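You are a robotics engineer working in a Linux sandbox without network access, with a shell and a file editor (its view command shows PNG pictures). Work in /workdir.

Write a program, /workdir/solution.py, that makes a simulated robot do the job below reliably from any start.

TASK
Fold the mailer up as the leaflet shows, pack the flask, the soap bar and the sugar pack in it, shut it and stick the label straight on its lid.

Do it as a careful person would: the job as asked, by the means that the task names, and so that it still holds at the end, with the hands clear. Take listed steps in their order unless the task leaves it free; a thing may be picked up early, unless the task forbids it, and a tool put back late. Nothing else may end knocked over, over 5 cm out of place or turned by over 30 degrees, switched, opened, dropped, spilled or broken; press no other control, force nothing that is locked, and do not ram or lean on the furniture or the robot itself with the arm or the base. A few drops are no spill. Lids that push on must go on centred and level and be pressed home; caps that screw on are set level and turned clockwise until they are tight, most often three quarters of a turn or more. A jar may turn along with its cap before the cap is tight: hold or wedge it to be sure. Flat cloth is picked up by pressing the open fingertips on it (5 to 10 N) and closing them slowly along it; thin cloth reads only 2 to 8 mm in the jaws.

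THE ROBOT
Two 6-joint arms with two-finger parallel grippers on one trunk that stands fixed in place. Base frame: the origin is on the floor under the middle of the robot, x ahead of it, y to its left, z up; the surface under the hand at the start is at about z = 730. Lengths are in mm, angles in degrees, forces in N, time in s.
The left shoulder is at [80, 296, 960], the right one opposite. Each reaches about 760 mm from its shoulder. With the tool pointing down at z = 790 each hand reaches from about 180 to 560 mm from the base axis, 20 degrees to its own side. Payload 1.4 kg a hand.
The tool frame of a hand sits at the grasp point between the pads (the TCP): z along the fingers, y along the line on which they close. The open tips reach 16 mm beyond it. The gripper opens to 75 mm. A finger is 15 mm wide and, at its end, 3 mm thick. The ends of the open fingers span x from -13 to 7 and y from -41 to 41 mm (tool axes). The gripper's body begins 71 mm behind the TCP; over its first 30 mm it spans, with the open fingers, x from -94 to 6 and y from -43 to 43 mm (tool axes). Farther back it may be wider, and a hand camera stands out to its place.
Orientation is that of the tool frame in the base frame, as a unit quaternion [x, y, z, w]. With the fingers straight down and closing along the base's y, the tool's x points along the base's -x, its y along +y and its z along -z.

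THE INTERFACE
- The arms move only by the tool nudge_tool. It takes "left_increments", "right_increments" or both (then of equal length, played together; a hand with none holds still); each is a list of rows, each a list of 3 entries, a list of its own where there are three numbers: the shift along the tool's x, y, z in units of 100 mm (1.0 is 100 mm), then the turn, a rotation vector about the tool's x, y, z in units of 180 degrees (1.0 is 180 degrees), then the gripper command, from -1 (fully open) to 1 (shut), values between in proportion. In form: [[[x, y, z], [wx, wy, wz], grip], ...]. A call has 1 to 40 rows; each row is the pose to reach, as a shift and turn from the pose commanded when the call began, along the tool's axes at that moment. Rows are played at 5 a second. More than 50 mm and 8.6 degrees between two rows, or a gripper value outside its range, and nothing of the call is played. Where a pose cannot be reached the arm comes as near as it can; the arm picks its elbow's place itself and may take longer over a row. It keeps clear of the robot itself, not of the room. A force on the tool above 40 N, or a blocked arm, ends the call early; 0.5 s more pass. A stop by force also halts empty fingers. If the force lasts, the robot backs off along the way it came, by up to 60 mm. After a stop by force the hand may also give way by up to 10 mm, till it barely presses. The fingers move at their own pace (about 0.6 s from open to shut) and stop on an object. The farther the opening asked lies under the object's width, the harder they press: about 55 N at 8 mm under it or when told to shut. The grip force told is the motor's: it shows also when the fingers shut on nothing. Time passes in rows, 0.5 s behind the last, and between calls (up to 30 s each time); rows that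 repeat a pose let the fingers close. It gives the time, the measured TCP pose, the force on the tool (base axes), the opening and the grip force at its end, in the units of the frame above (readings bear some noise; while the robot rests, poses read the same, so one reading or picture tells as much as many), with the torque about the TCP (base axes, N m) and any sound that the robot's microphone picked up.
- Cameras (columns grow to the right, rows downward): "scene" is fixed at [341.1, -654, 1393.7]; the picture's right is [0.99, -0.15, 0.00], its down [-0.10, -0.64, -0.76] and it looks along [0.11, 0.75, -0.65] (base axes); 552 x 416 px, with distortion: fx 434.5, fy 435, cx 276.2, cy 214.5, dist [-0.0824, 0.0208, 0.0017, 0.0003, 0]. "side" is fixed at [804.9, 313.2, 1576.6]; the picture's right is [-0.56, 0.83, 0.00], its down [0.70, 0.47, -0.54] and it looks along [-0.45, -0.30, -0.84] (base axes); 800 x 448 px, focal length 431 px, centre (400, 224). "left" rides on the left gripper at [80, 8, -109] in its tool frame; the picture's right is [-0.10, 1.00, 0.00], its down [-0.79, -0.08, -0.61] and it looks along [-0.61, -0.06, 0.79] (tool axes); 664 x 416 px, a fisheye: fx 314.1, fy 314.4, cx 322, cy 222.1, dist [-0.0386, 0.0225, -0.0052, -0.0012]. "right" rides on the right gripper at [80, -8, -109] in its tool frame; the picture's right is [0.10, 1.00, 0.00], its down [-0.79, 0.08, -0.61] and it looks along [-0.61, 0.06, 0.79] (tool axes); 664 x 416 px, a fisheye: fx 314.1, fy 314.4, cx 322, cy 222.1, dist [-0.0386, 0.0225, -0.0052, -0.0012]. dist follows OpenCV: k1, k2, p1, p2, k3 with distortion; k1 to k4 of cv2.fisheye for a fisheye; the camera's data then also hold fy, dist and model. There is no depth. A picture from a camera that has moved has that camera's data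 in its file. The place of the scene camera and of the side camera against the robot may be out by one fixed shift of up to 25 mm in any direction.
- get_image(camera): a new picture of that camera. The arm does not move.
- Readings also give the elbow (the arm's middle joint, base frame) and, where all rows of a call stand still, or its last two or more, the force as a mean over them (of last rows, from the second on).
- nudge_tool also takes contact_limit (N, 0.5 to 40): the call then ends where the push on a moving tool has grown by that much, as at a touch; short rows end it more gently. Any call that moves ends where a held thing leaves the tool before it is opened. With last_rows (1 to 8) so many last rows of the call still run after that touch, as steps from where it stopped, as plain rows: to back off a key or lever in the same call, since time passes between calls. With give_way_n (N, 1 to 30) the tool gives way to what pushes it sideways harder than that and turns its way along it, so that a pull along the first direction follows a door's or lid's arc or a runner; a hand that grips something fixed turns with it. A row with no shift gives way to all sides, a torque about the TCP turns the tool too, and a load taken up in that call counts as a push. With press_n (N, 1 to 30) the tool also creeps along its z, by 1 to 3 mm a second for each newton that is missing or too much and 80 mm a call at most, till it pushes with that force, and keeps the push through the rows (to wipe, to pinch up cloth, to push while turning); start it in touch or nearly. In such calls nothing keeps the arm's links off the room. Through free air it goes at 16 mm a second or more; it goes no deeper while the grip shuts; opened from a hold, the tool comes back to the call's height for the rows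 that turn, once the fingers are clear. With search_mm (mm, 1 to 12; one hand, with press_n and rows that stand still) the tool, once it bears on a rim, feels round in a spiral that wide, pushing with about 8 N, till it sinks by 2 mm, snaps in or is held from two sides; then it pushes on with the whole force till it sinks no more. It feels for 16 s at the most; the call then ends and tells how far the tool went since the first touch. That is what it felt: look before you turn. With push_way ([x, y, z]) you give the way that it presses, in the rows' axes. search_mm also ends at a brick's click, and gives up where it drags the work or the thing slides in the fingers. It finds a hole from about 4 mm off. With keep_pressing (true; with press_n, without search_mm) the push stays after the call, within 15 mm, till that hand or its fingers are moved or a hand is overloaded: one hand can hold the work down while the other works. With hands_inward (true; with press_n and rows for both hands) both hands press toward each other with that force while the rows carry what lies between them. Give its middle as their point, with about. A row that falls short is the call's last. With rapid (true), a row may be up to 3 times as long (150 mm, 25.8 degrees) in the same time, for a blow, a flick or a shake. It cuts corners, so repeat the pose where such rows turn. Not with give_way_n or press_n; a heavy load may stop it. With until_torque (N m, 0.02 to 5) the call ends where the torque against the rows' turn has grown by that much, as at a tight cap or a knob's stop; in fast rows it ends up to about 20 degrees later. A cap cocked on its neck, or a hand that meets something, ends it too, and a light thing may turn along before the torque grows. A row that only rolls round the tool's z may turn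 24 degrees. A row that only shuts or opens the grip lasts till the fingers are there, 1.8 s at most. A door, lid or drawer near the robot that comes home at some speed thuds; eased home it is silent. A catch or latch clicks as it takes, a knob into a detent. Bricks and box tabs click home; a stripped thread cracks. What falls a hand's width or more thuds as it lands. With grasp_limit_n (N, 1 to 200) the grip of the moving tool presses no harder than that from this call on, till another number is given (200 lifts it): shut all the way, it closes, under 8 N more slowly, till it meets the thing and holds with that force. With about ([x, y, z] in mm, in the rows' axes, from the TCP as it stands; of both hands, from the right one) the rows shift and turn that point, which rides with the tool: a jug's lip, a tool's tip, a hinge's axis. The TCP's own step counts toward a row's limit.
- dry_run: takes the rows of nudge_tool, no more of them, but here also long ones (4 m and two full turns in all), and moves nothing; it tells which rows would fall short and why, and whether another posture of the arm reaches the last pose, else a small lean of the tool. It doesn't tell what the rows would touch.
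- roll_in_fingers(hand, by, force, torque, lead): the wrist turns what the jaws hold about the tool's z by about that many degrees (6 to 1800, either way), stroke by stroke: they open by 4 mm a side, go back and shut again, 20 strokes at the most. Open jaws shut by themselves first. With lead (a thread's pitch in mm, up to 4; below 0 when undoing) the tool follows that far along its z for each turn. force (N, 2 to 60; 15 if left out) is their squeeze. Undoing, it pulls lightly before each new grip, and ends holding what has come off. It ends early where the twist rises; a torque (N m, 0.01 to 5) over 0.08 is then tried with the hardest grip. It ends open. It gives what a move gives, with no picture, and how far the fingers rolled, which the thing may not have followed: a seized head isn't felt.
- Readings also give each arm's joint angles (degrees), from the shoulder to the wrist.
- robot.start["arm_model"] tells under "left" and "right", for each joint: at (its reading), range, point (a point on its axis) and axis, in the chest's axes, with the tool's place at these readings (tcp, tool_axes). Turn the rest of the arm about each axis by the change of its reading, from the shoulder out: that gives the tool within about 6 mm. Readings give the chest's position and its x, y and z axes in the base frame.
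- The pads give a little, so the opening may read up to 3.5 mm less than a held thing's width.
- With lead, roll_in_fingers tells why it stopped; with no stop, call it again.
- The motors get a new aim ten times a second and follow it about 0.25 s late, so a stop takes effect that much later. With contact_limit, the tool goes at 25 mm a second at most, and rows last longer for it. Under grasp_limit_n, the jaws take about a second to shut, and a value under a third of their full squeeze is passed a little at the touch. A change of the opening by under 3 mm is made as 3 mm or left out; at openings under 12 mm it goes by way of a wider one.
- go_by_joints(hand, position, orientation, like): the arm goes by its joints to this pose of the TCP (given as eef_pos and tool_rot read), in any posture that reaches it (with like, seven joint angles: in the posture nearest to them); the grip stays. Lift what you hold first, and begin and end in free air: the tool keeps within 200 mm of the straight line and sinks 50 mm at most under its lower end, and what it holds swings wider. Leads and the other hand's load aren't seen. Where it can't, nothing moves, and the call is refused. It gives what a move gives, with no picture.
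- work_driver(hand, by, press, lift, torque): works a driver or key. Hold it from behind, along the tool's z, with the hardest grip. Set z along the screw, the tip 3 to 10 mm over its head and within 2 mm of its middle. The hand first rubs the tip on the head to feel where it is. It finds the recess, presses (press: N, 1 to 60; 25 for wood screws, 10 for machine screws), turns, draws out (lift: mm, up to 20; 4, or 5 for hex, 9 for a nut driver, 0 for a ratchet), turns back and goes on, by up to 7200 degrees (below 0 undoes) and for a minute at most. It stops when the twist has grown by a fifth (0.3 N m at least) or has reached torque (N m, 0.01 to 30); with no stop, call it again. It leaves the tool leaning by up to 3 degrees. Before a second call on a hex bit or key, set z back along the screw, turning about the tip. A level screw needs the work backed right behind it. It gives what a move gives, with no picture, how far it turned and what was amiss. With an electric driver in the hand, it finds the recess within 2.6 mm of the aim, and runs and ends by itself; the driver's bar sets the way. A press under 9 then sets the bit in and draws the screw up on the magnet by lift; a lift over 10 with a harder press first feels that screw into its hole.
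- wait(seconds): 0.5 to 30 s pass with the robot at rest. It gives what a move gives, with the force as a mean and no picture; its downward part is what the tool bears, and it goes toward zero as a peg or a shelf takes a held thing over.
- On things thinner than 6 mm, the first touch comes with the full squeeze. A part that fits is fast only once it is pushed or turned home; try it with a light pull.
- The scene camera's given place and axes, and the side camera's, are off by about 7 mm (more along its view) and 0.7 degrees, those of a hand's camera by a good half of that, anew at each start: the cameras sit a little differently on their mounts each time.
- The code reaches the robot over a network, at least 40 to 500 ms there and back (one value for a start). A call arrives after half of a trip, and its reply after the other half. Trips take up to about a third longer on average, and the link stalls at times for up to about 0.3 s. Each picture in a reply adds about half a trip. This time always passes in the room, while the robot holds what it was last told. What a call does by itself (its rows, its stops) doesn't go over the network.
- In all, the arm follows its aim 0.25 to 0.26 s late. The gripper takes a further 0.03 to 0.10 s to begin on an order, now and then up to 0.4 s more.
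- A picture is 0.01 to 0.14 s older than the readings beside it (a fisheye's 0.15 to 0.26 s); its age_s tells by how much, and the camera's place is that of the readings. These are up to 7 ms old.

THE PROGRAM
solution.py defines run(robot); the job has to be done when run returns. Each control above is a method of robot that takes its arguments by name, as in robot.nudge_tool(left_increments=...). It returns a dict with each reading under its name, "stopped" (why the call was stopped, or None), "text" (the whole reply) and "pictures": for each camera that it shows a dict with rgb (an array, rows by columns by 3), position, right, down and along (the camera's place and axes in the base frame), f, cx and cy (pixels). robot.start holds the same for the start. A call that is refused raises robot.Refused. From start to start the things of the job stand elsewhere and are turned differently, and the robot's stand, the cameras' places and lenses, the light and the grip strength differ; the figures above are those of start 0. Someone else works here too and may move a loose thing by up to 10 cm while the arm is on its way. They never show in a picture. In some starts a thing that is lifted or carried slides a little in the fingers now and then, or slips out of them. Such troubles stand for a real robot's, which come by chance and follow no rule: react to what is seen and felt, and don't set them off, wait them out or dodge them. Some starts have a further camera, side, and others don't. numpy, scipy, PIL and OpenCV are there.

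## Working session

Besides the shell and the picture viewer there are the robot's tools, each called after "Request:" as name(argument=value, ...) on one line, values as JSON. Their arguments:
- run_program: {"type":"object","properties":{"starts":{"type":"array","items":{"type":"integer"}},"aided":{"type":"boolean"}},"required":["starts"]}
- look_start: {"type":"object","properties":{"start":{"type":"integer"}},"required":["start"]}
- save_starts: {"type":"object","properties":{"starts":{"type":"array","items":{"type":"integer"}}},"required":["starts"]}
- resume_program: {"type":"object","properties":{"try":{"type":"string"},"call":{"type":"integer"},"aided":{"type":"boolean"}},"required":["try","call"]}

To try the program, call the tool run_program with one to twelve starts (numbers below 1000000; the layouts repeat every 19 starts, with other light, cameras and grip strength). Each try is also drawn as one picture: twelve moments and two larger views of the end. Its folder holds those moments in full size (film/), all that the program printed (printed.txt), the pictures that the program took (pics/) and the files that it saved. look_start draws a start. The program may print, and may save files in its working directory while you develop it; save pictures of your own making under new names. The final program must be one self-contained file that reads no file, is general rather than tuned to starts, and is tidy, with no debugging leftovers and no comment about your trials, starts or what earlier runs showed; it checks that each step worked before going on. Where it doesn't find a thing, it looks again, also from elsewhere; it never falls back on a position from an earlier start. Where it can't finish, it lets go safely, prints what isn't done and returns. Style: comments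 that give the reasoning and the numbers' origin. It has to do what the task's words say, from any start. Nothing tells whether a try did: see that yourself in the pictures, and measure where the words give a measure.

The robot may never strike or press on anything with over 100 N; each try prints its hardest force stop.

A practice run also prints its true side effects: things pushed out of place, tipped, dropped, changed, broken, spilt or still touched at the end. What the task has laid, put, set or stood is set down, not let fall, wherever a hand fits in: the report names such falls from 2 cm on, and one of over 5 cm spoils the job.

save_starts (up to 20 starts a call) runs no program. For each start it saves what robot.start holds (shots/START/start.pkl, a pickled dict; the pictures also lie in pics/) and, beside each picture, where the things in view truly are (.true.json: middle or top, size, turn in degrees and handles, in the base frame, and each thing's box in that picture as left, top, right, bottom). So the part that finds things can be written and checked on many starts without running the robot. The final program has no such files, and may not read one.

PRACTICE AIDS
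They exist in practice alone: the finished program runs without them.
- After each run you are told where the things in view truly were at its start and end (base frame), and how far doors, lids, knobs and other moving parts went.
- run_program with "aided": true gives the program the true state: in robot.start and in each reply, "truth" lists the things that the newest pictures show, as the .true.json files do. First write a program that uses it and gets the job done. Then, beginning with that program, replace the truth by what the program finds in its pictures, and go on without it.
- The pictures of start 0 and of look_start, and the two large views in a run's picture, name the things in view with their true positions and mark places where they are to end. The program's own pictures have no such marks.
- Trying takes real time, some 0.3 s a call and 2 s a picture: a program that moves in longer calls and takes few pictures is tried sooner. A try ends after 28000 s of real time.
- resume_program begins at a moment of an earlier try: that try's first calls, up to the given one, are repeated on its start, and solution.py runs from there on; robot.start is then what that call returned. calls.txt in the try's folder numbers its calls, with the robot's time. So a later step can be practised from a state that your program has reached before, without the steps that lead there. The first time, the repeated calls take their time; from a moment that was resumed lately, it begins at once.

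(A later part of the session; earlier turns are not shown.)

```bash
cd /workdir && sed -n '/    def raise_side/,/    def hold_lid/p' src/fold.py; sed -n '/    def send/,/    def go(/p' src/bot.py
```

```text
    def raise_side(self, side):
        """Swing a side up once, so that a finger can get under it."""
        self.swing_side(side, 36, lambda *rest: (210, *rest), (210, 95, 0, 5), (210, 45, 0, 10))
        self.look(side, moved=4, changed=side_angles(side, (37, 0, 38)), spread=3, otherwise=side_angles(side, (0, 0, 65)))

    def break_top(self, side):
        """Break the crease of the narrow top strip, which else stays straight while the soft one beside it takes the bend,
        and the tabs miss their slots. The pads cover the inner wall, the strip and 6 mm more; the table backs the outer wall."""
        broken = self.swing_side(side, 56, lambda outer, top, inner: (168, outer, top + 0.55 * inner, 0),
                                 (170, 3, 66, 0), (170, 4, 114, 0), (171, 62, 50, 0), (171, 35, 60, 0))
        self.look(side, moved=4, changed=side_angles(side, (25, 64, 19) if broken else (53, 7, 16)), spread=3)

    def raise_back(self, holder, site):
        """Swing the back wall up by its standing ears. A wrist turns through only half of the way, and the lid's
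        weight would tip the blank if it were let go, so the hands take turns. The holder stays.
        The blank moves on to its site as the rising lid makes room."""
        for hand, start, end in ((other(holder), 0, 52), (holder, 46, 89)):
            s, name = SIDES[hand], hand + ' back ear'

            def place(slant, ear, angle):
                return self.pinch_pose(name, (s * 138, 86), 90 + s * (90 + slant), s, {name: ear, 'back': angle})

            def rating(slant, ear):
                first, last = place(slant, ear, start), site @ inv(self.tracker.M) @ place(slant, ear, end)
                return self.rate(hand, [(first @ pose([0, 0, -65]), 30), (first, 30), (last, 3)],
                                 self.posture(other(hand)), [self.card(), self.card(), self.card({'back': end}, site)])

            grip = self.choose([(start + more, ear) for ear in (90, 86) for more in (0, -5, 5, -10)], rating, f'the {name}', -1)
            self.pinch(hand, lambda: place(*grip, self.tracker.angles['back']), 36, aside=s * 45 * cos(self.tracker.angles[name]))
            if hand == holder:
                self.let_go(other(hand), 25, 45, 25)
            M, now = self.tracker.M, self.tracker.angles['back']
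            self.go(hand, *[between(M, site, t ** 2) @ inv(M) @ place(*grip, now + t * (end - now)) for t in np.linspace(0, 1, 7)[1:]],
                    speed=8, push=-2 * UP)
            self.tracker.put(site)
            self.look('scene', moved=10, changed={'back': end - 1, name: grip[1]}, spread=1.5)

    def side_pose(self, side, Y, Z, pitch):
        """The jaws astride the box's side, with their tips at this place."""
        return self.at([SIDES[side] * 100, Y, Z], upright(-90, pitch))

    def hold_back_ear(self, side):
        """Take over the back wall by this ear. The fingertips stand on the floor and keep the box from sliding."""
        def rating(pitch):
            T = self.side_pose(side, 16, 6, pitch)
            return self.rate(side, [(T @ pose([0, 0, -90]), 36), (T, 36)], self.posture(other(side)), [self.card()] * 2)

        pitch, = self.choose([(35,), (30,), (25,)], rating, f'the {side} back ear', -1)
        self.pinch(side, lambda: self.side_pose(side, 16, 6, pitch), 36, back=90, aside=-6 * SIDES[side], push=-10 * UP)
        self.let_go(other(side), 30, 40, 40)

    def hold_side(self, side):
        """Hold the box down by a side that is rolled."""
        def rating(*option):
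            T = self.side_pose(side, *option)
            return self.rate(side, [(T @ pose([0, 0, -65]), 36), (T, 36, TIP)], cards=[self.card()] * 2)

        option = self.choose([(5, 25, 30), (-5, 25, 20), (10, 30, 35)], rating, f'the rolled {side} side')
        self.park(other(side))
        self.pinch(side, lambda: self.side_pose(side, *option), 36)

    def draw_down(self, side, Y):
        """Take an ear's end higher up and push it down to the floor, which draws its wall upright."""
        (pitch,), _ = self.best([(35,), (30,), (25,), (20,), (15,)], lambda pitch: self.rate(
            side, [(self.side_pose(side, Y, 19, pitch), 26, TIP)], self.posture(other(side)), [self.card()]))
        self.go(side, self.arms[side].true_pose())
        self.go(side, self.here(side), self.side_pose(side, Y, 26, pitch), opening=[26, 26], speed=8)
        self.go(side, self.here(side), opening=[0], speed=10, grasp_limit_n=25, hold=4)
        self.go(side, self.side_pose(side, Y, 19, pitch), push=-16 * UP, hold=6)

    # ------------------------------------------------------------ rolling a side

    # The two fingertips' way, as distance from the box's middle and height. The leading one stays on the middle of the
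    # inner wall, leads it over the ears and folds it down; the other gets under the outer wall and pushes it upright.
    # They rise a little at the end, which keeps the tabs from jamming on the floor short of their slots.
    ROLL = (((183, 59), (215, 13)), ((128, 60), (160, 14)), ((118.5, 67.5), (146, 28)), ((108, 77), (134, 40)), ((87, 85), (117, 46)),
            ((71, 82), (101, 44)), ((61, 64), (102, 34)), ((66, 37), (106, 28)), ((85, 30), (106, 29)), ((99.9, 35), (100, 35)))

    def roll_path(self, side, pitch, Y):
        s, keys = SIDES[side], []
        for lead, trail in self.ROLL:
            across = np.subtract(trail, lead)
            lean = 90 - np.degrees(np.arctan2(across[0], -across[1]))
            X, Z = lead + across / 2
            keys.append((self.at([s * X, Y, Z], upright(-90, pitch, -s * lean)), float(np.linalg.norm(across))))
        return keys

    def roll(self, side):
        def rating(*option):
            keys = self.roll_path(side, *option)
            return self.rate(side, [keys[k] for k in (0, 1, 5, 7, 9)], self.posture(other(side)),
                             [None] * 3 + [self.card({side + ' outer': 90})] * 2)

        option = self.choose([(30, -5), (20, -20), (35, 5)], rating, f'the {side} side', -1)
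        self.approach(side, lambda: self.roll_path(side, *option)[0][0] @ pose([0, 0, -25]), 75)
        for T, opening in self.roll_path(side, *option):
            self.go(side, T, opening=[opening], speed=6, grasp_limit_n=200, hold=2 if opening > 5 else 5)
        for lower in (10, 18):
            if self.arms[side].width > 11.5:
                self.go(side, pose(-lower * UP) @ T, pose((12 - lower) * UP) @ T, opening=[26, 0], speed=4, hold=5)
        self.check(7.5 < self.arms[side].width < 13, f'the {side} inner wall has not come down')     # three layers of card
        self.tracker.loosen(2, side_angles(side, ROLLED), 1)

    def press_tabs(self, side, forces, clicks):
        """Push down, harder step by step, till so many tabs have clicked."""
        T = self.here(side)
        try:
            for force in forces:
                if self.clicks < clicks:
                    self.go(side, T, push=-force * UP, hold=5)
            self.go(side, self.arms[side].true_pose())
        except Stopped:     # the arm can push no harder in this posture
            self.anchor(side)

    def regrip(self, side, T, force):
        """Take a rolled side anew at T. The jaws open first, since a hard grip often stays when less is asked."""
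        self.go(side, self.here(side), T, opening=[15, 15], speed=5)
        self.go(side, T, opening=0, grasp_limit_n=force, hold=7)

    def seat(self, side, T, clicks):
        """Hold a rolled side so loosely that the pads slide, at a push as great as their grip, and drag its tabs down."""
        for grip in (12, 8):
            if self.clicks < clicks:
                self.regrip(side, T, grip)
                self.press_tabs(side, grip + np.array([-2, 3, 7, 11]), clicks)

    def press_home(self, side, X, clicks):
        """Press on a rolled side's ridge with the shut fingers, so far from the box's middle."""
        def place(lean, bearing, Z=66):
            return self.at([SIDES[side] * X, -4, Z], rot('x', lean) @ upright(bearing))

        def rating(*option):
            return self.rate(side, [(place(*option), 0, TIP), (place(*option, 110), 0)], self.posture(other(side)), [self.card()] * 2)

        option = self.choose([(lean, bearing + turn) for turn in (0, 30, -30) for lean in (8, 15, -8, -15) for bearing in (0, 180)],
                             rating, f'the {side} ridge')
        self.approach(side, lambda: place(*option, 110), 0)
        self.creep(side, place(*option), 36 * UP)
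        self.press_tabs(side, (8, 12, 16, 20, 25), clicks)
        self.go(side, place(*option, 110))

    def close_side(self, side, clicks):
        """Roll a side while the other hand holds the box, till so many tabs have clicked. An ear whose wall leans out by over
        6 degrees holds the top strip up; a holder that has the other side's ears then draws both walls upright."""
        def stays():
            self.look(side, moved=4, changed=side_angles(side, ROLLED), spread=1, otherwise=side_angles(side, SPRUNG))
            return self.tracker.angles[side + ' outer'] > 75

        holder = other(side)
        for _ in range(6):
            try:
                self.go(holder, self.here(holder), push=-10 * UP)
                self.roll(side)
                T = self.here(side)
                self.seat(side, T, clicks)
                if self.clicks < clicks and self.tracker.angles[holder + ' outer'] < 75:
                    self.regrip(side, T, 30)        # clamps the ears meanwhile
                    for Y in (-16, 20):
                        self.draw_down(holder, Y)
                    self.seat(side, T, clicks)
            except Failure as trouble:
                print(f'Trouble with rolling the {side} side: {trouble}')
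                self.anchor(side)
            self.let_go(side, 30, 40, 45)
            for X in (97, 93, 101):
                if self.clicks < clicks and stays():
                    self.press_home(side, X, clicks)
            if self.clicks >= clicks:
                self.tracker.fix({**side_angles(side, ROLLED), 'front': 89, 'back': 89})
                return self.park(side)
        raise Failure(f'the tabs of the {side} side do not click home')

    # ------------------------------------------------------------ the lid

    def lid_pose(self, spot, heading, flip, ahead=0):
        """As pinch_pose on the lid, but with the tips at the spot and the jaws' middle this far ahead of the card."""
        return self.pinch_pose('lid', spot, heading, flip) @ pose([0, flip * ahead, -8])

    def hold_lid(self, hand):
    def send(self, hand, table, **options):
        """Play rows of commanded joint angles and opening, split where they pass the robot's 50 mm and 8.6 degrees."""
        arm = self.arms[hand]
        table = np.vstack([[*arm.told, arm.opening], table])
        poses = [arm.read_pose(row[:6]) for row in table]
        parts = [int(np.divide(gap(A, B), (45, 7.5)).max()) + 1 for A, B in zip(poses, poses[1:])]
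        at = np.concatenate([i + np.arange(1, n + 1) / n for i, n in enumerate(parts)])
        table = np.array([np.interp([0, *at], np.arange(len(table)), column) for column in table.T]).T
        poses = [arm.read_pose(row[:6]) for row in table[:41]]
        steps = [untwist(inv(poses[0]) @ T) for T in poses]
        rows = [[(step[:3] / 100).tolist(), (step[3:] / 180).tolist(), 1 - row[6] / 37.5] for step, row in zip(steps, table)][1:]
        self.read(self.robot.nudge_tool(**{hand + '_increments': rows}, **options))
        stopped = self.reply['stopped'] or ''
        short = re.search(r'out of reach.*?row (\d+).*?short by ([\d.]+) mm', self.reply['text'])
        number = re.search(r'row (\d+)', stopped) or short
        done = int(number[1]) if number else len(rows)
        arm.told, arm.opening = table[done, :6], float(table[done, 6])
        if stopped:
            idle = self.arms[other(hand)]
            kept = [*idle.told, idle.opening]
            for one in (arm, idle):
                one.told, one.adrift = one.q, True      # the robot now holds the poses that it has got to
            # Card that slides along the pads also counts as a thing that has left the tool.
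            if len(arm.load) or 'left the tool' not in stopped:
                arm.goal, arm.push, idle.push = arm.q, np.zeros(6), np.zeros(6)
                raise Stopped(f'the {hand} hand was {stopped.split(";")[0]}')
            if idle.push.any():
                self.send(idle.hand, [kept])
            done -= 1
        elif short:
            # The robot has kept its command off its own body. That may cut a corner or weaken a push; more is a failure.
            share = min(float(short[2]) / (gap(*poses[done - 1:done + 1])[0] + 0.1), 1)
            arm.told, arm.adrift = arm.told + share * (table[done - 1, :6] - arm.told), True
            if float(short[2]) > 35 and not arm.push.any():
                arm.goal = arm.q
                raise Stopped(f'the {hand} hand would meet the robot itself')
            # The rest of this row, and its repeats, would fall short as well.
            done = np.searchsorted(at, np.ceil(at[done - 1])) + 1
            while done + 1 < len(table) and np.allclose(table[done], table[done + 1]):
                done += 1
        if done + 1 < len(table):
            self.send(hand, table[done + 1:], **options)

    def follow(self, hand, joints, openings, push=None, point=TIP, hold=2, **options):
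        """Run through these joint angles, each command ahead by the joint's friction lag. The joints are
        springs, so a push (N, at this point of the tool) is made by commanding them further still."""
        arm = self.arms[hand]
        commands, reached = [], arm.q
        for k, q in enumerate(joints):
            way = np.clip((q - reached) / 0.15, -1, 1)
            reached = np.where(np.abs(way) == 1, q, reached)
            share = min((k + 1) / min(len(joints), 4), 1)
            wanted = np.zeros(6) if push is None else arm.give(q, np.asarray(push, float), point)
            command = q + way * np.where(way > 0, arm.lag[1], arm.lag[0]) + (1 - share) * arm.push + share * wanted
            commands.append(np.clip(command, arm.range[:, 0] + 0.5, arm.range[:, 1] - 0.5))
        arm.goal, arm.push = joints[-1], wanted
        table = np.c_[commands, np.clip(openings, 0, 75)]
        self.send(hand, np.vstack([table] + [table[-1:]] * hold), **options)

    def here(self, hand):
        return self.arms[hand].true_pose(self.arms[hand].goal, 0)

    def go(self, hand, *path, opening=None, speed=20, **options):
```

```bash
cd /workdir && export OMP_NUM_THREADS=1; ALL=1 python3 tools/calls.py 88:37 458 473 | cut -c1-200;  ALL=1 python3 tools/calls.py 88:37 394 408 | cut -c1-200; python3 - <<'EOF'
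import sys; sys.path.insert(0,'/workdir/tools')
from fast import *
TT=truths('88:37'); last=None
for i,t in enumerate(TT):
    c=t['label']['centre']
    if last is None or np.abs(np.subtract(c,last)).max()>2: print(i,c); last=c
EOF
```

```text
458  M358,127,-88 fr=82 rfe=99 ro=35 rbe=103 ri=40 lfe=98 lo=21 li=25 lt=59 lbe=95
459 r 191,-32,93 w56
461 r 177,-21,70 w56
462 r 164,-9,52 w56
463 r 152,2,35 w56
464 r 149,5,36 w33 ri=44
465 r 163,1,8 w33 ro=14 rt=7 ri=69
466 r 168,1,12 w2 ro=0 rt=29 ri=90
467 r 166,-1,10 w2 rt=26 ri=93
469 r 149,0,55 w2 ro=39 rt=30 ri=46
470 r 167,2,33 w2 ro=15 ri=54
471 r 155,-1,31 w44 M359,129,-88 rt=27
472 r 147,-35,106 w44
394  M360,78,-89 fr=83 rbe=103 ri=71 lfe=98 lo=37 li=41 lbe=95
395 l -190,-16,101 w56
397 l -175,-13,77 w56
398 l -162,-4,56 w56
399 l -148,0,36 w56
400 l -142,0,42 w3 lo=48 li=1 lt=8
401 l -168,-1,1 w2 lo=-0 li=5 lt=64
402 l -164,-1,3 w3 li=21 lt=98
404 l -140,-1,55 w2 lo=50 li=5 lt=58
405 l -159,1,35 w2 lo=28 lt=64
406 l -156,-0,35 w44 lo=21 li=25 lt=59
407 l -148,-10,116 w44
0 [403.0, -198.0, 805.0]
570 [404.0, -189.0, 815.0]
571 [402.0, -182.0, 821.0]
572 [401.0, -165.0, 827.0]
573 [404.0, -151.0, 824.0]
574 [397.0, -133.0, 840.0]
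575 [403.0, -97.0, 860.0]
576 [405.0, -80.0, 865.0]
577 [403.0, -74.0, 869.0]
587 [403.0, -77.0, 870.0]
594 [402.0, -85.0, 869.0]
595 [382.0, -82.0, 950.0]
602 [355.0, -282.0, 792.0]
603 [358.0, -282.0, 795.0]
606 [372.0, -262.0, 783.0]
607 [380.0, -206.0, 787.0]
608 [389.0, -192.0, 806.0]
609 [383.0, -180.0, 816.0]
610 [386.0, -163.0, 826.0]
611 [386.0, -150.0, 821.0]
612 [390.0, -133.0, 838.0]
613 [396.0, -99.0, 858.0]
614 [399.0, -80.0, 863.0]
615 [399.0, -74.0, 869.0]
616 [398.0, -77.0, 868.0]
634 [395.0, -86.0, 868.0]
635 [375.0, -84.0, 951.0]
642 [358.0, -282.0, 790.0]
645 [371.0, -260.0, 784.0]
646 [384.0, -200.0, 791.0]
647 [390.0, -190.0, 808.0]
648 [381.0, -179.0, 816.0]
649 [385.0, -163.0, 827.0]
650 [384.0, -151.0, 820.0]
651 [388.0, -135.0, 838.0]
652 [394.0, -100.0, 859.0]
653 [396.0, -82.0, 864.0]
654 [397.0, -75.0, 868.0]
666 [395.0, -77.0, 871.0]
670 [395.0, -76.0, 868.0]
672 [395.0, -76.0, 865.0]
673 [393.0, -85.0, 866.0]
674 [376.0, -85.0, 950.0]
681 [358.0, -281.0, 792.0]
683 [358.0, -279.0, 795.0]
684 [370.0, -260.0, 784.0]
685 [384.0, -202.0, 791.0]
686 [388.0, -190.0, 806.0]
687 [380.0, -178.0, 816.0]
688 [384.0, -162.0, 825.0]
689 [383.0, -150.0, 819.0]
690 [388.0, -133.0, 836.0]
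691 [394.0, -99.0, 857.0]
692 [397.0, -81.0, 862.0]
693 [396.0, -75.0, 867.0]
715 [392.0, -86.0, 866.0]
716 [373.0, -85.0, 950.0]
723 [355.0, -281.0, 791.0]
726 [356.0, -280.0, 794.0]
727 [365.0, -259.0, 782.0]
728 [376.0, -203.0, 791.0]
729 [379.0, -192.0, 804.0]
730 [376.0, -179.0, 815.0]
731 [381.0, -162.0, 826.0]
732 [379.0, -150.0, 819.0]
733 [382.0, -134.0, 838.0]
734 [388.0, -100.0, 857.0]
735 [391.0, -81.0, 863.0]
736 [392.0, -75.0, 868.0]
751 [390.0, -78.0, 868.0]
760 [388.0, -86.0, 866.0]
761 [368.0, -83.0, 949.0]
768 [354.0, -282.0, 793.0]
771 [356.0, -282.0, 796.0]
772 [356.0, -274.0, 788.0]
773 [365.0, -260.0, 784.0]
774 [371.0, -205.0, 788.0]
775 [380.0, -191.0, 806.0]
776 [375.0, -180.0, 815.0]
777 [380.0, -162.0, 827.0]
778 [340.0, -146.0, 743.0]
779 [333.0, -145.0, 730.0]
```

```bash
cd /workdir && export OMP_NUM_THREADS=1; sed -n '/    def swing_side/,/    def raise_side/p' src/fold.py; sed -n '/    def pinch_pose/,/    def hold_front/p' src/fold.py | head -60; cat > /tmp/bt.py <<'EOF'
import sys,re; sys.path.insert(0,'/workdir/tools')
from fast import *
def f(run):
    R=Run(run); out=[]
    for n,l in lines(run,r'[lr]o~(25|53) [lr]t~(64|7)'):
        side='left' if ' lo~' in l else 'right'; s=f'{run:6s}{n:4d} {side[0]}'
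        c=max(i for i in range(n-14,n-3) if R.S[i][3]=='nudge_tool' and R.hand(i)==side and R.width(i,side)>54)
        R.ref(c)
        for i in range(c,c+7):
            if R.S[i][3]!='nudge_tool' or R.hand(i)!=side: continue
            p=R.tip(i,side); s+=f" |{abs(p[0]):.0f},{p[2]:.0f} w{R.width(i,side):.0f}"+(f" f{R.S[i][2][side+'_grip_force']:.0f}" if i==c+1 else '')+' '+'/'.join(map(str,R.ang(i,side+' outer',side+' top',side+' inner')))
        out.append(s)
    return '\n'.join(out)
each(f,sys.argv[1] if len(sys.argv)==2 else sys.argv[1:])
EOF
python3 /tmp/bt.py 88
```

```text
    def swing_side(self, side, opening, start, *stops):
        """Pinch a side's inner wall and lead the side through these stops: the pads' distance from the flat blank's middle,
        and the angles of outer wall, top strip and inner wall. Start gives the first one from the angles at rest.
        Tells whether the hand has got to all of them; the card can stand up like a strut and hold it off."""
        s = SIDES[side]

        def place(pitch, X, *angles):
            return self.pinch_pose(side + ' inner', (s * X, 0), 90 + s * (90 - pitch), s, side_angles(side, angles))

        def first():
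            return start(*[self.tracker.angles[name] for name in side_angles(side, range(3))])

        def rating(pitch):
            T = place(pitch, *first())
            keys = [(T @ pose([0, 0, -80]), opening), (T, opening)] + [(place(pitch, *stop), 3) for stop in stops]
            return self.rate(side, keys, self.posture(other(side)))

        pitch, = self.choose([(10,), (18,), (25,), (0,), (34,)], rating, f'the {side} side')
        self.pinch(side, lambda: place(pitch, *first()), opening, 200, 80)
        last, missed = first(), 0
        for stop in stops:
            self.go(side, *[place(pitch, *row) for row in np.linspace(last, stop, 6)[1:]], speed=8, hold=8,
                    push=-8 * UP if stop[1] < 10 else None)
            last, missed = stop, max(missed, gap(self.arms[side].true_pose(), place(pitch, *stop))[0])
            if stop[2] > 90:
                self.dwell()
        self.let_go(side, min(opening, 44), 80)
        return missed < 25

    def raise_side(self, side):
    def pinch_pose(self, name, spot, heading, flip, angles=None):
        """The pads on this spot of a panel, with the fingers pointing along this heading in the flat blank.
        Flip (1 or -1) picks the side of the camera."""
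        P = panel_poses(self.tracker.M, {**self.tracker.angles, **(angles or {})})[name]
        y, z = np.array([0, 0, flip]), np.array([cos(heading), sin(heading), 0])
        return P @ pose([*spot, CARD / 2], np.array([np.cross(y, z), y, z]).T) @ pose([0, 0, -8])

    def pinch(self, hand, place, opening=40, force=55, back=65, aside=0, push=None):
        """Close the jaws on card at the pose that place() gives once the hand has had a look.
        For card that leans, they come in this far aside, along the mailer's X."""
        self.approach(hand, lambda: place() @ pose([0, 0, -back]), opening)
        T = place()
        self.creep(hand, pose(aside * self.tracker.M[:3, 0]) @ T, -50 * T[:3, 2])
        if push is not None:
            self.go(hand, T, push=push / 3)
        self.go(hand, T, opening=[0], grasp_limit_n=force, speed=10, hold=4, push=push)
        self.check_hold(hand)

    def check_hold(self, hand):
        self.check(self.arms[hand].width > 1, f'the {hand} hand has no hold on the card')

    def let_go(self, hand, opening=35, back=65, up=0):
        T = self.here(hand)
        if self.arms[hand].push.any():
            self.go(hand, T)
        self.go(hand, T, opening=[opening], speed=10)
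        self.go(hand, pose(up * UP) @ T @ pose([0, 0, -back]))

    def hold_front(self, holders, places, move=np.eye(4), card_then=None):
88:3   397 l |152,33 w56 34/-2/41 |151,37 w3 f52 39/16/1 |166,0 w4 1/78/-9 |164,3 w2 0/107/10 |143,53 w2 48/62/4 |161,34 w2 26/66/4
88:3   437 r |150,36 w56 38/-2/37 |148,38 w3 f52 42/15/1 |166,0 w4 1/84/-15 |165,3 w2 0/106/11 |141,54 w2 52/58/4 |160,35 w2 29/63/3
88:8   466 l |151,33 w56 36/-2/39 |149,38 w3 f51 40/16/1 |166,2 w5 2/83/-14 |165,3 w3 0/105/13 |141,54 w2 50/60/4 |160,34 w2 27/66/4
88:8   517 r |151,34 w56 36/-2/38 |150,36 w3 f33 37/19/3 |164,2 w5 1/71/-1 |164,4 w3 0/102/16 |142,53 w2 48/60/5 |159,35 w2 28/64/5
88:19  373 l |148,38 w56 38/-2/38 |147,41 w3 f55 43/14/1 |167,2 w2 0/65/4 |165,2 w3 0/100/19 |140,54 w2 51/58/5 |157,36 w2 29/63/4
88:19  413 r |150,32 w56 37/-2/42 |147,41 w3 f23 44/12/3 |167,1 w2 0/66/2 |166,3 w3 0/96/24 |142,55 w2 50/59/5 |160,35 w2 28/64/5
88:20  343 l |149,33 w56 37/-2/38 |151,33 w6 f12 37/4/21 |164,0 w7 2/63/8 |164,2 w3 0/99/19 |140,53 w2 51/58/5 |161,32 w2 26/67/5
88:20  383 r |151,33 w56 36/-2/38 |147,40 w3 f58 43/13/0 |167,2 w2 0/65/4 |165,3 w3 0/99/20 |143,54 w2 50/60/5 |159,35 w2 28/64/5
88:23  358 l |150,34 w56 36/-2/40 |149,39 w3 f51 42/15/1 |167,1 w6 1/74/-5 |165,4 w2 0/109/9 |146,51 w2 46/65/5 |162,32 w2 25/67/4
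88:23  398 r |149,36 w56 36/-2/38 |148,39 w3 f51 42/13/1 |165,-1 w4 1/83/-14 |164,2 w2 0/106/11 |140,55 w2 52/58/4 |159,35 w2 28/64/4
88:30  470 l |153,20 w56 0/56/50 |173,27 w17 f1 0/34/39 |175,17 w2 5/41/10 |176,8 w2 0/10/60 |169,6 w2 0/9/109 |147,57 w2 42/34/39
88:30  525 r |151,34 w56 35/-2/38 |150,36 w3 f23 38/14/6 |165,0 w4 1/76/-7 |164,2 w2 0/111/4 |143,52 w2 49/61/4 |159,34 w2 27/65/4
88:32  395 l |149,36 w56 38/-2/37 |146,40 w3 f58 43/13/1 |167,1 w2 0/66/2 |165,3 w3 0/97/24 |142,54 w2 51/58/5 |158,36 w2 29/63/5
88:32  446 r |151,33 w56 36/-2/39 |147,40 w3 f58 43/13/0 |168,1 w2 0/68/-1 |165,3 w3 0/101/18 |142,54 w2 51/58/5 |160,35 w2 28/64/4
88:37  408 l |148,36 w56 37/-2/41 |142,42 w3 f51 48/8/1 |168,1 w2 0/64/5 |164,3 w3 0/98/21 |140,55 w2 50/58/5 |159,35 w2 28/64/5
88:37  473 r |152,35 w56 35/-2/40 |149,36 w33 f51 36/0/44 |163,8 w33 14/7/69 |168,12 w2 0/29/90 |166,10 w2 0/26/93 |149,55 w2 39/30/46
88:44  378 l |151,32 w56 35/-2/40 |148,38 w4 f18 41/10/7 |166,-2 w5 1/80/-8 |165,1 w2 0/107/11 |139,54 w2 53/56/5 |159,33 w2 26/66/4
88:44  418 r |151,35 w56 38/-2/36 |147,40 w3 f51 42/19/1 |164,-2 w4 0/73/-3 |164,1 w2 0/106/12 |140,53 w2 51/58/5 |159,34 w2 30/62/5
88:48  327 l |150,33 w56 36/-2/40 |152,34 w6 f11 37/3/22 |165,2 w8 2/64/9 |165,3 w2 0/108/10 |140,55 w2 53/57/5 |159,37 w2 30/62/4
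88:48  367 r |149,35 w56 36/-2/42 |147,41 w3 f56 42/17/0 |165,3 w4 2/83/-15 |164,4 w2 0/108/10 |142,53 w2 48/62/4 |159,35 w2 27/66/4
88:52  334 l |150,34 w56 34/-2/41 |150,35 w3 f52 36/22/1 |164,-0 w4 1/73/-4 |161,2 w2 0/113/3 |139,53 w2 50/61/3 |158,34 w2 27/66/3
88:52  374 r |150,33 w56 37/-2/38 |144,42 w3 f52 46/8/3 |165,0 w5 1/78/-6 |165,2 w3 0/105/13 |140,54 w2 52/57/5 |157,36 w2 30/62/4
88:55  366 l |152,34 w56 36/-2/40 |149,37 w3 f38 40/16/2 |168,1 w2 0/64/6 |164,3 w3 0/96/24 |141,54 w2 50/58/6 |159,34 w2 26/65/5
88:55  406 r |149,36 w56 37/-2/38 |149,39 w3 f58 40/16/0 |166,-0 w2 0/66/1 |164,3 w3 0/96/24 |140,54 w2 50/60/5 |159,34 w2 27/65/5
```

```bash
cd /workdir && export OMP_NUM_THREADS=1; python3 tools/lg.py 88:30 335 475 | cut -c1-170; ALL=1 python3 tools/calls.py 88:30 410 432 | cut -c1-200; python3 tools/lg.py 88:44 290 345 | cut -c1-170; sed -n '/    def hold_front/,/    def hold_ear/p;/    def fold_front_ear/,/    def swing_side/p' src/fold.py
```

```text
[343] look r 149 off[-4 2 0] fr~82  M334,-10,732 -114 fw=75
[343] DONE 7 raise_panel 6s
[343] site 330 -8 -114 c0.0
[343] front wall right -25 34 0.8
[355] look r 171  fr~84  M333,-10,732 -114 fw=85
[355] DONE 8 straighten_front 1s
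[355] site 331 1 -105 c0.0
[355] front wall left 30 34 1
[367] front wall right 72 26 0.8
[374] Trouble with creasing the left end: no hand can get at the left front ear
[381] look ls 746  fr~80 lbe~94 li~88 rbe~100 WRONG fr70/84 M332,-2,732 -106
[386] look rs 528  fr~70 lbe~95 li~85 rbe~98 WRONG fr68/84 rbe95/102 
[386] site 329 8 -103 c0.0
[386] front wall left 30 34 1
[389] look l 205  WRONG fr68/84 
[398] look ls 474   M331,5,732 -104
[398] front wall right 72 34 0.7
[405] left front ear 90 30 10 0.5
[411] look l 285  lfe~99  M333,4,732 -104 fw=83 lfe=98
[411] left side 10 1
[422] look l 256  lo~37 lt~0 li~38  liw=42 low=36 lwt=-2
[430] ODD ['stopped in row 9 (left hand): the force on the tool passed its limit a']
[430] Trouble with creasing the left end: the left hand was stopped in row 9 (left hand): the force on the tool passed its limit at 52 N (the readings are from after the 
[444] look ls 717  fr~81 lfe~97 lbe~93 lo~34 WRONG fr70/83 li70/23 lt0/50 liw=23 low=12
[449] look rs 580  fr~70 lfe~98 lbe~93 lo~16 WRONG fr71/83 lo17/12 li69/23 lt0/50 
[449] site 330 5 -103 c0.0
[449] front wall right 72 34 0.8
[451] look r 228  WRONG fr71/83 li69/23 lt0/50 
[455] left side 10 1
[457] look l 239  WRONG fr69/83 li69/23 lt0/50 lwt=50
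[461] ODD ['stopped in row 4 (left hand): the held thing left the tool; the comman']
[470] look l 230  lo~25 lt~64 li~19 WRONG fr72/82 li19/48 lt64/32 M338,-3,732 -105 liw=48 low=18 lwt=32
[472] DONE 9 crease_end 20s
[472] site 336 21 -93 c0.0
[472] front wall left 65 34 1
410 l -138,-61,92 w0 M333,4,-104 fr=83 rbe=102 ri=62 lfe=98 li=86 lbe=96
412 l -179,-10,109 w36
414 l -178,-7,78 w36
415 l -176,2,56 w36
416 l -174,8,33 w36
417 l -173,8,33 w2
418 l -101,6,101 w2 lo=84 li=21
419 l -175,8,73 w2 lo=40 lt=-2
420 l -171,7,75 w36 lo=36 li=42
421 l -217,-7,140 w36
423 l -198,-11,93 w56
425 l -180,-6,72 w56
426 l -167,2,52 w56
427 l -149,5,33 w56
428 l -145,5,39 w3 lo=43 li=1 lt=10
429 l -163,4,3 w6 lo=3 li=-14 lt=81
430 l -167,3,5 w2 lo=0 li=2 lt=87
[297] look r 194  fr~84  M372,-77,732 -100 fw=84
[297] DONE 8 straighten_front 1s
[297] site 339 -90 -79 c0.3
[297] front wall left 30 34 1
[309] front wall right 72 26 1
[316] Trouble with creasing the left end: no hand can get at the left front ear
[323] look ls 761  fr~81 lbe~93 li~62 rbe~101 WRONG fr76/83 M351,-98,732 -80
[328] look rs 768  fr~76 lbe~92 li~63 rbe~100 WRONG fr70/83 lbe90/96 
[328] site 359 -91 -74 c0.1
[328] front wall left 30 34 1
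[340] look ls 672  WRONG lbe90/96 M370,-102,732 -75
[340] front wall right 72 34 0.8
[343] look r 305   
    def hold_front(self, holders, places, move=np.eye(4), card_then=None):
        """Hold the front wall, and by it the mailer, with one of these hands, so far towards its own end.
        The hold has to fit after the given move as well. Returns the hand."""
        def place(hand, X, pitch):
            s = SIDES[hand]
            return self.pinch_pose('front', (s * X, -104), 90 + s * pitch, -s, {'front': max(self.tracker.angles['front'], 83)})

        def rating(*option):
            T = place(*option)
            return self.rate(option[0], [(T, 40), (T @ pose([0, 0, -65]), 40), (move @ T, 20)], cards=[card, card, card_then])

        card = self.card()
        option = self.choose([(hand, X, pitch) for pitch in (34, 26, 18) for hand in holders for X in places], rating, 'the front wall')
        self.park(other(option[0]))
        self.pinch(option[0], lambda: place(*option))
        return option[0]

    def set_front(self):
        """Turn the front wall in a pinch till its ears meet the side panels. It then stays at 82 degrees or more;
        at less, its ears would later hold the top strips up."""
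        def swing(angle):
            A, B = [panel_poses(self.tracker.M, {'front': front})['front'] for front in (max(self.tracker.angles['front'], 83), angle)]
            return B @ inv(A)

        hand = self.hold_front(HANDS, (-25, 5, -55, 35), swing(145), self.card({'front': 145}))
        path = [swing(angle) @ self.here(hand) for angle in (85, 100, 115, 130, 145)]
        self.go(hand, *path, speed=8, push=-4 * UP)
        self.dwell()
        self.check_hold(hand)
        self.go(hand, *path[-2::-1], speed=8)
        self.let_go(hand)
        self.look(hand, moved=8, changed={'front': 84}, spread=2)

    def hold_ear(self, move):
    def fold_front_ear(self, side):
        """The shut fingers sweep the ear round. The wall is held, or it would tip inwards and jam the ear on the floor."""
        name, s = side + ' front ear', SIDES[side]

        def path(bearing, pitch, lean):
            R = rot('x', -lean) @ upright(-90 + s * bearing, pitch)
            return [self.against(name, {name: angle}, (s * 136, -98), R) for angle in (-25, 0, 25, 50, 75, 100, 125, 155, 185)]

        def rating(*option):
            poses = path(*option)
            return self.rate(side, [(T, 0) for T in poses[::2] + [pose(45 * UP) @ poses[0]]], self.posture(other(side)))

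        option = self.choose([(bearing, pitch, lean) for lean in (0, 10) for pitch in (30, 15) for bearing in (90, 60, 120, 30)],
                             rating, f'the {name}')
        self.approach(side, lambda: pose(45 * UP) @ path(*option)[0], 0)
        poses = path(*option)
        self.go(side, poses[0], hold=0)
        self.go(side, *poses[1:], speed=8, hold=15)
        self.go(side, *poses[-2:1:-1], pose(50 * UP) @ poses[2], speed=12)
        self.look(side, moved=3, changed={name: sprung(173)}, spread=3)

    def swing_side(self, side, opening, start, *stops):
```

```bash
cd /workdir && sed -n '/    def loosen/,/    def observe/p;/    def fix/,/^$/p;/def loose(/,/^$/p' src/track.py | head -90; sed -n '/    def anchor/,/^$/p' src/bot.py; grep -h "WRONG" runs/088_start*/log.txt runs/086_start*/log.txt | grep -o "WRONG.*" | grep -o " [a-z]*[0-9-]*/[0-9-]*" | sed 's/[0-9/-]//g' | sort | uniq -c | sort -rn; grep -c "WRONG.* fr[0-9]" runs/08[68]_start*/log.txt | tr '\n' ' '
```

```text
    def loosen(self, moved, changed, spread=3):
        """The mailer may have moved by about so many mm, and these creases are now expected at these angles, give or take the spread."""
        mailer = self.block['mailer']
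        self.P[mailer[[0, 1, 5]], mailer[[0, 1, 5]]] += np.array([moved, moved, moved / 2]) ** 2
        for crease, angle in changed.items():
            # A top strip is too narrow for its angle to be seen; it is known by feel.
            self.expect(mailer[6 + CREASES.index(crease)], angle, self.SURE if 'top' in crease else spread)

    def fix(self, angles):
    def fix(self, angles):
        self.loosen(0, angles, self.SURE)
        self.loosen(0, angles, self.SURE)


    @property
    def loose(self):
    def loose(self):
        """The angles of the creases that have been folded and are not yet locked."""
        """The angles of the creases that have been folded and are not yet locked."""
        spreads = np.sqrt(np.diag(self.P))[self.block['mailer'][6:]]
        spreads = np.sqrt(np.diag(self.P))[self.block['mailer'][6:]]
        return {name: angle for (name, angle), spread in zip(self.angles.items(), spreads) if spread > 2 * self.SURE}
        return {name: angle for (name, angle), spread in zip(self.angles.items(), spreads) if spread > 2 * self.SURE}


    def camera(self, picture):
        """The camera's expected pose, and how it changes with the state."""
        name, block = picture.name, self.block[picture.name]
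        H = np.zeros((6, len(self.x)))
        if name in HANDS:
            def place(errors):
                return self.arms[name].camera(picture.q, picture.way, errors)
        else:
            def place(errors):
                return picture.given @ twist(errors)
        C = place(self.x[block])
        for i, step in zip(block, np.eye(len(block)) * 0.01):
            H[:, i] = untwist(inv(C) @ place(self.x[block] + step)) / 0.01
        return C, H

    def edge_points(self, y, C, chosen, height):
        """Border points in the camera's frame; y holds the camera's correction and the mailer's state."""
        poses = np.array(list(panel_poses(*self.unpack(y[6:])).values()))
        T = (inv(C @ twist(y[:6])) @ poses)[EDGE_PANEL[chosen]]
        return np.einsum('nij,nj->ni', T[:, :3], np.c_[EDGE_AT[chosen], height, np.ones(len(chosen))])

    def outline(self, y, C, picture):
        """The border points that should stand against something other than card."""
        poses = panel_poses(*self.unpack(y[6:]))
        T = np.array(list(poses.values()))[EDGE_PANEL]
        camera = C @ twist(y[:6])
        eye = camera[:3, 3]
        above = np.einsum('ni,ni->n', eye - T[:, :3, 3], T[:, :3, 2]) > CARD / 2
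        height = np.where(above, CARD, 0)
        pts = np.einsum('nij,nj->ni', T[:, :3], np.c_[EDGE_AT, height, np.ones(len(T))])
        out = np.einsum('nij,nj->ni', T[:, :3, :2], EDGE_OUT)
        uv, ok = picture.project(pts, camera)
        along = unit(picture.project(pts + np.cross(out, T[:, :3, 2]), camera)[0] - uv)
        normal = np.c_[along[:, 1], -along[:, 0]]
        normal *= np.sign(np.einsum('ni,ni->n', picture.project(pts + out, camera)[0] - uv, normal))[:, None]
        reach = np.linalg.norm(pts - eye, axis=1)
        ok &= first_hit(poses, eye, pts - out * 0.5)[0] > reach - 6
        ok &= first_hit(poses, eye, eye + picture.rays(uv + 2.5 * normal) @ camera[:3, :3].T)[1] < 0
        ok &= ~profiles(picture.covered, uv, normal, np.array([-2.0, 2.0])).any(1)
        chosen = np.flatnonzero(ok)
        return chosen, height[chosen], uv[chosen], normal[chosen]

    @staticmethod
    def find_edges(picture, uv, normal, reach):
        """Offsets (px) along the normals to the nearest strong step from card to something else."""
        limit = np.ceil(reach.max()) + 3
        s = np.arange(-limit, limit + 0.1, 0.5)
        colour = profiles(picture.colour, uv, normal, s)
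        red, blue = colour[..., 0], colour[..., 2]
        warmth = (red - blue) / (red + blue + 10)
        drop = -2 * gaussian_filter1d(red - 1.1 * blue, 1.5, axis=1, order=1)
        good = (np.roll(warmth, 5, 1) > 0.16) & (np.roll(warmth, -4, 1) < 0.14) & (np.abs(s) <= reach[:, None])
        good &= profiles(picture.covered, uv, normal, s) == 0
        score = np.where(good, drop, 0) * np.exp(-0.5 * (s / reach[:, None]) ** 2)
        k = np.clip(score.argmax(1), 1, len(s) - 2)
        i = np.arange(len(k))
        a, b, c = drop[i, k - 1], drop[i, k], drop[i, k + 1]
        return s[k] + 0.5 * np.clip(0.5 * (a - c) / np.minimum(a - 2 * b + c, -1e-6), -1, 1), score[i, k] > 3

    def search(self, pictures, creases):
        """Turn these creases, and shift and turn the mailer unless it is held, till its silhouette best covers
        the card in the pictures. Tells whether that has changed anything."""
        held = any(arm.squeeze > 10 and 1 < arm.width < 20 for arm in self.arms.values())
        free = [6 + CREASES.index(name) for name in creases if name in self.loose] + ([] if held else [0, 1, 5])
        mailer = self.block['mailer']
    def anchor(self, hand):
        """Rows count from the robot's last command, which is not known at the start or after a stop.
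        A move by the joints, to where the hand already is, sets it."""
        arm = self.arms[hand]
        T = arm.read_pose(arm.goal)
        with contextlib.suppress(self.robot.Refused):       # too close to the robot's body; it is made up for later
            self.robot.go_by_joints(hand=hand, position=T[:3, 3].tolist(), like=np.insert(arm.goal, 2, 0).tolist(),
                                    orientation=Rotation.from_matrix(T[:3, :3]).as_quat().tolist())
            arm.told, arm.push, arm.adrift = arm.goal, np.zeros(6), False
        self.read(self.robot.wait(seconds=0.5))

    279  ri
    278  rt
    251  li
    225  rfe
    166  lt
     87  fr
     75  ro
     40  lbe
     39  ba
     35  lw
     34  lo
     24  lfe
     21  rbe
     17  tu
      3  rw
runs/086_start15/log.txt:2 runs/086_start2/log.txt:0 runs/086_start20/log.txt:0 runs/086_start23/log.txt:2 runs/086_start26/log.txt:9 runs/086_start3/log.txt:11 runs/086_start31/log.txt:2 runs/086_start35/log.txt:4 runs/086_start37/log.txt:22 runs/086_start5/log.txt:3 runs/086_start8/log.txt:0 runs/086_start9/log.txt:3 runs/088_start19/log.txt:4 runs/088_start20/log.txt:0 runs/088_start23/log.txt:4 runs/088_start3/log.txt:3 runs/088_start30/log.txt:10 runs/088_start32/log.txt:0 runs/088_start37/log.txt:1 runs/088_start44/log.txt:3 runs/088_start48/log.txt:0 runs/088_start52/log.txt:1 runs/088_start55/log.txt:3 runs/088_start8/log.txt:0 
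```

```bash
cd /workdir && for r in runs/088_start*; do echo ${r#runs/088_start} $(awk '/\] site /{c=$6; s=$3","$4","$5} /DONE/{ if (c!="" && substr(c,2)+0>=0.5) printf "%s:%s@%s(%s) ", $3, c, s, $5; c="" }' $r/log.txt); done; cat tools/mocksum.sh; python3 tools/stops.py 88 | cut -c1-200 | head -30
```

```text
19 11:c0.6@379,-9,-90(19s)
20
23
3
30
32
37
44 11:c0.7@387,-81,-85(32s)
48
52
55
8 7:c1.3@332,-20,-87(14s)
#!/bin/bash
for n in "$@"; do echo "== $n $(tail -1 /tmp/mock/$n.txt) slides $(grep -c 'ee place' /tmp/mock/$n.txt)"; grep -E "Trouble|BAD|GIVEN|Error|line [0-9]| -0\.[2-9]$| c[1-9]" /tmp/mock/$n.txt | grep -vE "plat.: -(1?[0-9]|2[0-5])}" | cut -c1-150 | awk '{k=$0; sub(/^\[[0-9]*\] /,"",k)} !s[k]++' | head -${N:-6}; done
88:30 430 l stopped in row 9 (left hand): the force on the tool passed its limit at 52 N (the readings are from after the stop); the commanded pose is now the measured one |23 rows; plat 74 at [254. 1
88:30 588 l left hand out of reach, approached as far as the arm can: row 2 (row 2: the arm would meet the robot's body; short by 7.0 mm and 1.0 degrees) |9 rows; plat -4 at [176. 158. 832.  16.] guar
88:32 509 l left hand out of reach, approached as far as the arm can: row 3 (row 3: the arm would meet the robot's body; short by 5.0 mm and 1.0 degrees) |9 rows; plat -3 at [177. 156. 834.  16.] guar
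88:32 510 l left hand out of reach, approached as far as the arm can: row 1 (row 1: the arm would meet the robot's body; short by 9.0 mm and 2.0 degrees) |6 rows; plat -6 at [174. 157. 834.  16.] guar
88:37 212 l left hand out of reach, approached as far as the arm can: row 4 (row 4: the arm would meet the robot's body; short by 3.0 mm and 1.0 degrees) |20 rows; plat -2 at [178. 302. 810.  16.] gua
88:37 566 r right hand out of reach, approached as far as the arm can: row 29 (row 29: the arm would meet the robot's body; short by 8.0 mm and 0.0 degrees) |31 rows; plat -9 at [ 171. -200.  810.   1
88:44 251 l left hand out of reach, approached as far as the arm can: row 4 (row 4: the arm would meet the robot's body; short by 5.0 mm and 1.0 degrees) |6 rows; plat -2 at [162. -36. 795.   0.] guar
88:44 560 l left hand out of reach, approached as far as the arm can: row 1 (row 1: the arm would meet the robot's body; short by 4.0 mm and 0.0 degrees) |1 rows; plat 0 at [164. 351. 827.   0.] guard
```

```bash
cd /workdir && sed -n '/    def search/,/    def observe/p' src/track.py; grep -n "otherwise" src/*.py | cut -c1-170; sed -n '/    def against/,/^$/p;/    def at(/,/^$/p' src/fold.py; cat tools/replay.py | head -40
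```

```text
    def search(self, pictures, creases):
        """Turn these creases, and shift and turn the mailer unless it is held, till its silhouette best covers
        the card in the pictures. Tells whether that has changed anything."""
        held = any(arm.squeeze > 10 and 1 < arm.width < 20 for arm in self.arms.values())
        free = [6 + CREASES.index(name) for name in creases if name in self.loose] + ([] if held else [0, 1, 5])
        mailer = self.block['mailer']
        y0, y = self.x[mailer], self.x[mailer]
        doubt = np.diag(np.linalg.inv(self.P))[mailer] ** -0.5
        doubt[[0, 1, 5]] = np.hypot(doubt[[0, 1, 5]], (2, 2, 1))
        # A pixel counts by its width in mm, which makes an error of one pixel cost the same in every camera.
        votes = [card_votes(p) * np.float32(np.linalg.norm(p.T[:3, 3] - self.M[:3, 3]) / p.f[0]) for p in pictures]

        def score(y):
            agreement = sum(np.vdot(vote, silhouette(p, *self.unpack(y))) for p, vote in zip(pictures, votes))
            return agreement - 60 * np.log1p(((y - y0) / doubt) ** 2).sum()

        for _ in range(8):
            before = y
            for k in sorted(free):
                steps = np.array([2, 4, 7, 11, 16, 24, 36, 54, 80]) / (2 if k == 5 else 1)
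                trials = [y + step * np.eye(len(y))[k] for step in (*steps, *-steps)]
                y = max([y] + [trial for trial in trials if k < 6 or -8 < trial[k] < 150], key=score)
            if y is before:
                break
        self.x[mailer] = y
        self.P[mailer, mailer] += (y - y0) ** 2
        return np.abs(y - y0).max() > 2

    def update(self, pictures, creases=(), otherwise=None):
        """Take these pictures in, starting from what was expected or, if that fits better, from the other angles given
        or else from the result of a search. Returns how many edge points fit."""
        # Panels that stand get nudged by the hands, so they never become quite certain.
        for name, angle in self.loose.items():
            k = self.block['mailer'][6 + CREASES.index(name)]
            self.P[k, k] += angle > 10 and self.P[k, k] < 6
        trials = [(copy.copy(self), [copy.copy(picture) for picture in pictures]) for _ in range(2)]
        for trial, _ in trials:
            trial.x, trial.P = self.x.copy(), self.P.copy()
        if otherwise:
            trials[1][0].loosen(0, otherwise, 4)
        elif not trials[1][0].search(pictures, creases):
            del trials[1]
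        counts = [sum(map(trial.observe, copies)) for trial, copies in trials]
        # Between two given shapes the silhouette has a say too: 300 pixels weigh as much as an edge point.
        merits = [count + bool(otherwise) * sum(np.vdot(card_votes(p), silhouette(p, trial.M, trial.angles)) for p in copies) / 300
                  for count, (trial, copies) in zip(counts, trials)]
        best = int(merits[-1] > merits[0] + (0 if otherwise else 8))
        self.adopt(trials[best][0].x, trials[best][0].P)
        return counts[best]

    def adopt(self, x, P):
        self.x, self.P = x, (P + P.T) / 2
        for hand in HANDS:
            self.arms[hand].errors = x[self.block[hand]]

    def observe(self, picture):
src/bot.py:92:    def glance(self, *names, moved=0, changed=None, spread=8, otherwise=None):
src/bot.py:94:        Changed gives the angles at which creases should now stand, otherwise those at which a failure would leave them."""
src/bot.py:97:        return self.tracker.update(pictures, changed or (), otherwise)
src/fold.py:274:        self.look(side, moved=4, changed=side_angles(side, (37, 0, 38)), spread=3, otherwise=side_angles(side, (0, 0, 65)))
src/fold.py:416:            self.look(side, moved=4, changed=side_angles(side, ROLLED), spread=1, otherwise=side_angles(side, SPRUNG))
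src/fold.py:523:        self.look(side, moved=4, changed={side + ' wing': 96, 'lid': 0}, spread=2, otherwise={side + ' wing': 12})
src/fold.py:571:        self.look(hand, 'scene', moved=8, changed=angles, spread=1, otherwise={'lid': 50, 'tuck': 70})
src/job.py:200:        for hand, otherwise in zip(HANDS, (sunk, None)):
src/job.py:202:            self.look(hand, 'scene', moved=15, changed=self.tracker.loose, spread=5, otherwise=otherwise)
src/track.py:187:    def update(self, pictures, creases=(), otherwise=None):
src/track.py:197:        if otherwise:
src/track.py:198:            trials[1][0].loosen(0, otherwise, 4)
src/track.py:203:        merits = [count + bool(otherwise) * sum(np.vdot(card_votes(p), silhouette(p, trial.M, trial.angles)) for p in copies) / 300
src/track.py:205:        best = int(merits[-1] > merits[0] + (0 if otherwise else 8))
    def at(self, p, R, point=TIP):
        """The hand's pose with this point of the tool at p; p and R are in the mailer's frame."""
        return self.tracker.M @ pose(p, R) @ pose(-np.asarray(point, float))

    def against(self, name, angles, spot, R):
        """The pose in which the shut fingers just touch a panel's outer face, their tips at this spot of it."""
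        P = panel_poses(self.tracker.M, {**self.tracker.angles, **angles})[name]
        T = pose(apply(P, [*spot, 0]), self.tracker.M[:3, :3] @ R) @ pose(-TIP)
        points = apply(inv(P) @ T, both(FINGER, 0))
        return pose(-points[inside(PANELS[name].outline, points), 2].max() * P[:3, 2]) @ T

"""replay.py RUN lo hi: run the present tracker over a run's looks; prints what is off"""
import sys,time; sys.path.insert(0,'/workdir/tools')
from lib import *
def short(k): return ''.join(w[0] for w in k.split()) if ' ' in k else {'lid':'lid'}.get(k,k[:2])
def replay(run,lo,hi,fix=None,quiet=False):
    L=log(run); TT=truths(run); b=bot_from(run,'end'); n0=int(open(folder(run)+'/solution.py').read().split('\nN0 = ')[-1].split('\n')[0])
    for a in b.arms.values(): a.load=np.zeros((0,3))
    tr=b.tracker; mb=tr.block['mailer']; w={}; started=False; i=0; last=None; errs=[]; off0=None
    while i<len(L):
        nm,kw,r,ex=L[i]
        for h in HANDS: w[h]=r.get(h+'_grip_width',w.get(h))
        if started and L[i-1][0]!='get_image' and n0+i<=hi:
            d=(ex['x']-L[i-1][3]['x'])[mb]; tr.x[mb[:6]]+=d[:6]
            tr.loosen(0,{c:ex['x'][mb[6+k]] for k,c in enumerate(CREASES) if abs(d[6+k])>1e-6})
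        for h in HANDS: b.arms[h].squeeze=r.get(h+'_grip_force',b.arms[h].squeeze)
        if nm!='get_image' or 'P' not in ex or not lo<=n0+i<=hi: i+=1; continue
        names=ex['names']; group=L[i:i+len(names)]; i+=len(names); n=n0+i-1; moved,changed=ex['moved'],dict(ex['changed'] or {})
        if not started: tr.x=ex['x0'].copy(); tr.P=ex['P'].copy(); started=True
        else:
            d=(ex['x0']-ex['x'])[mb]; tr.x[mb[:6]]+=d[:6]
            for k,c in enumerate(CREASES):
                if abs(d[6+k])>1e-6 and c not in changed: changed[c]=ex['x0'][mb[6+k]]
            if len(changed)==len(CREASES): changed=tr.angles
        for h in HANDS: a=b.arms[h]; a.width=w[h]; a.q=ex[h]['q']; a.way=ex[h]['way']; a.errors=tr.x[tr.block[h]]; a.goal=ex[h]['goal']
        class R:
            def get_image(s,camera): return [g[2] for g in group if g[1]['camera']==camera][0]
        b.robot=R()
        if fix: moved,changed=fix(n,b,moved,changed)
        t=time.process_time(); k=b.glance(*names,moved=moved,changed=changed,spread=ex.get('spread',3)); t=time.process_time()-t
        m=TT[i-1]['mailer']; off=np.r_[tr.M[:2,3]-m['centre'][:2],wrap(yaw(tr.M)-m['yaw'])]
        if off0 is None: off0=off
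        e={c:tr.angles[c]-v for c,v in ex['true'].items()}; errs.append([np.hypot(*(off-off0)[:2]),np.sqrt(sum(v*v for v in e.values())),t])
        s=' '.join(f"{short(c)}{tr.angles[c]:.0f}/{ex['true'][c]:.0f}" for c,v in e.items() if abs(v)>5); key=({c for c,v in e.items() if abs(v)>5},)
        if not quiet and (key!=last or not k or errs[-1][0]>6): print(n,''.join(x[0] for x in names),k,(off-off0).round(),s)
        last=key
    errs=np.array(errs); print(run,'looks',len(errs),'mean',errs.mean(0),'max',errs.max(0)); return b
if __name__=='__main__': replay(sys.argv[1],int(sys.argv[2]),int(sys.argv[3]))
```

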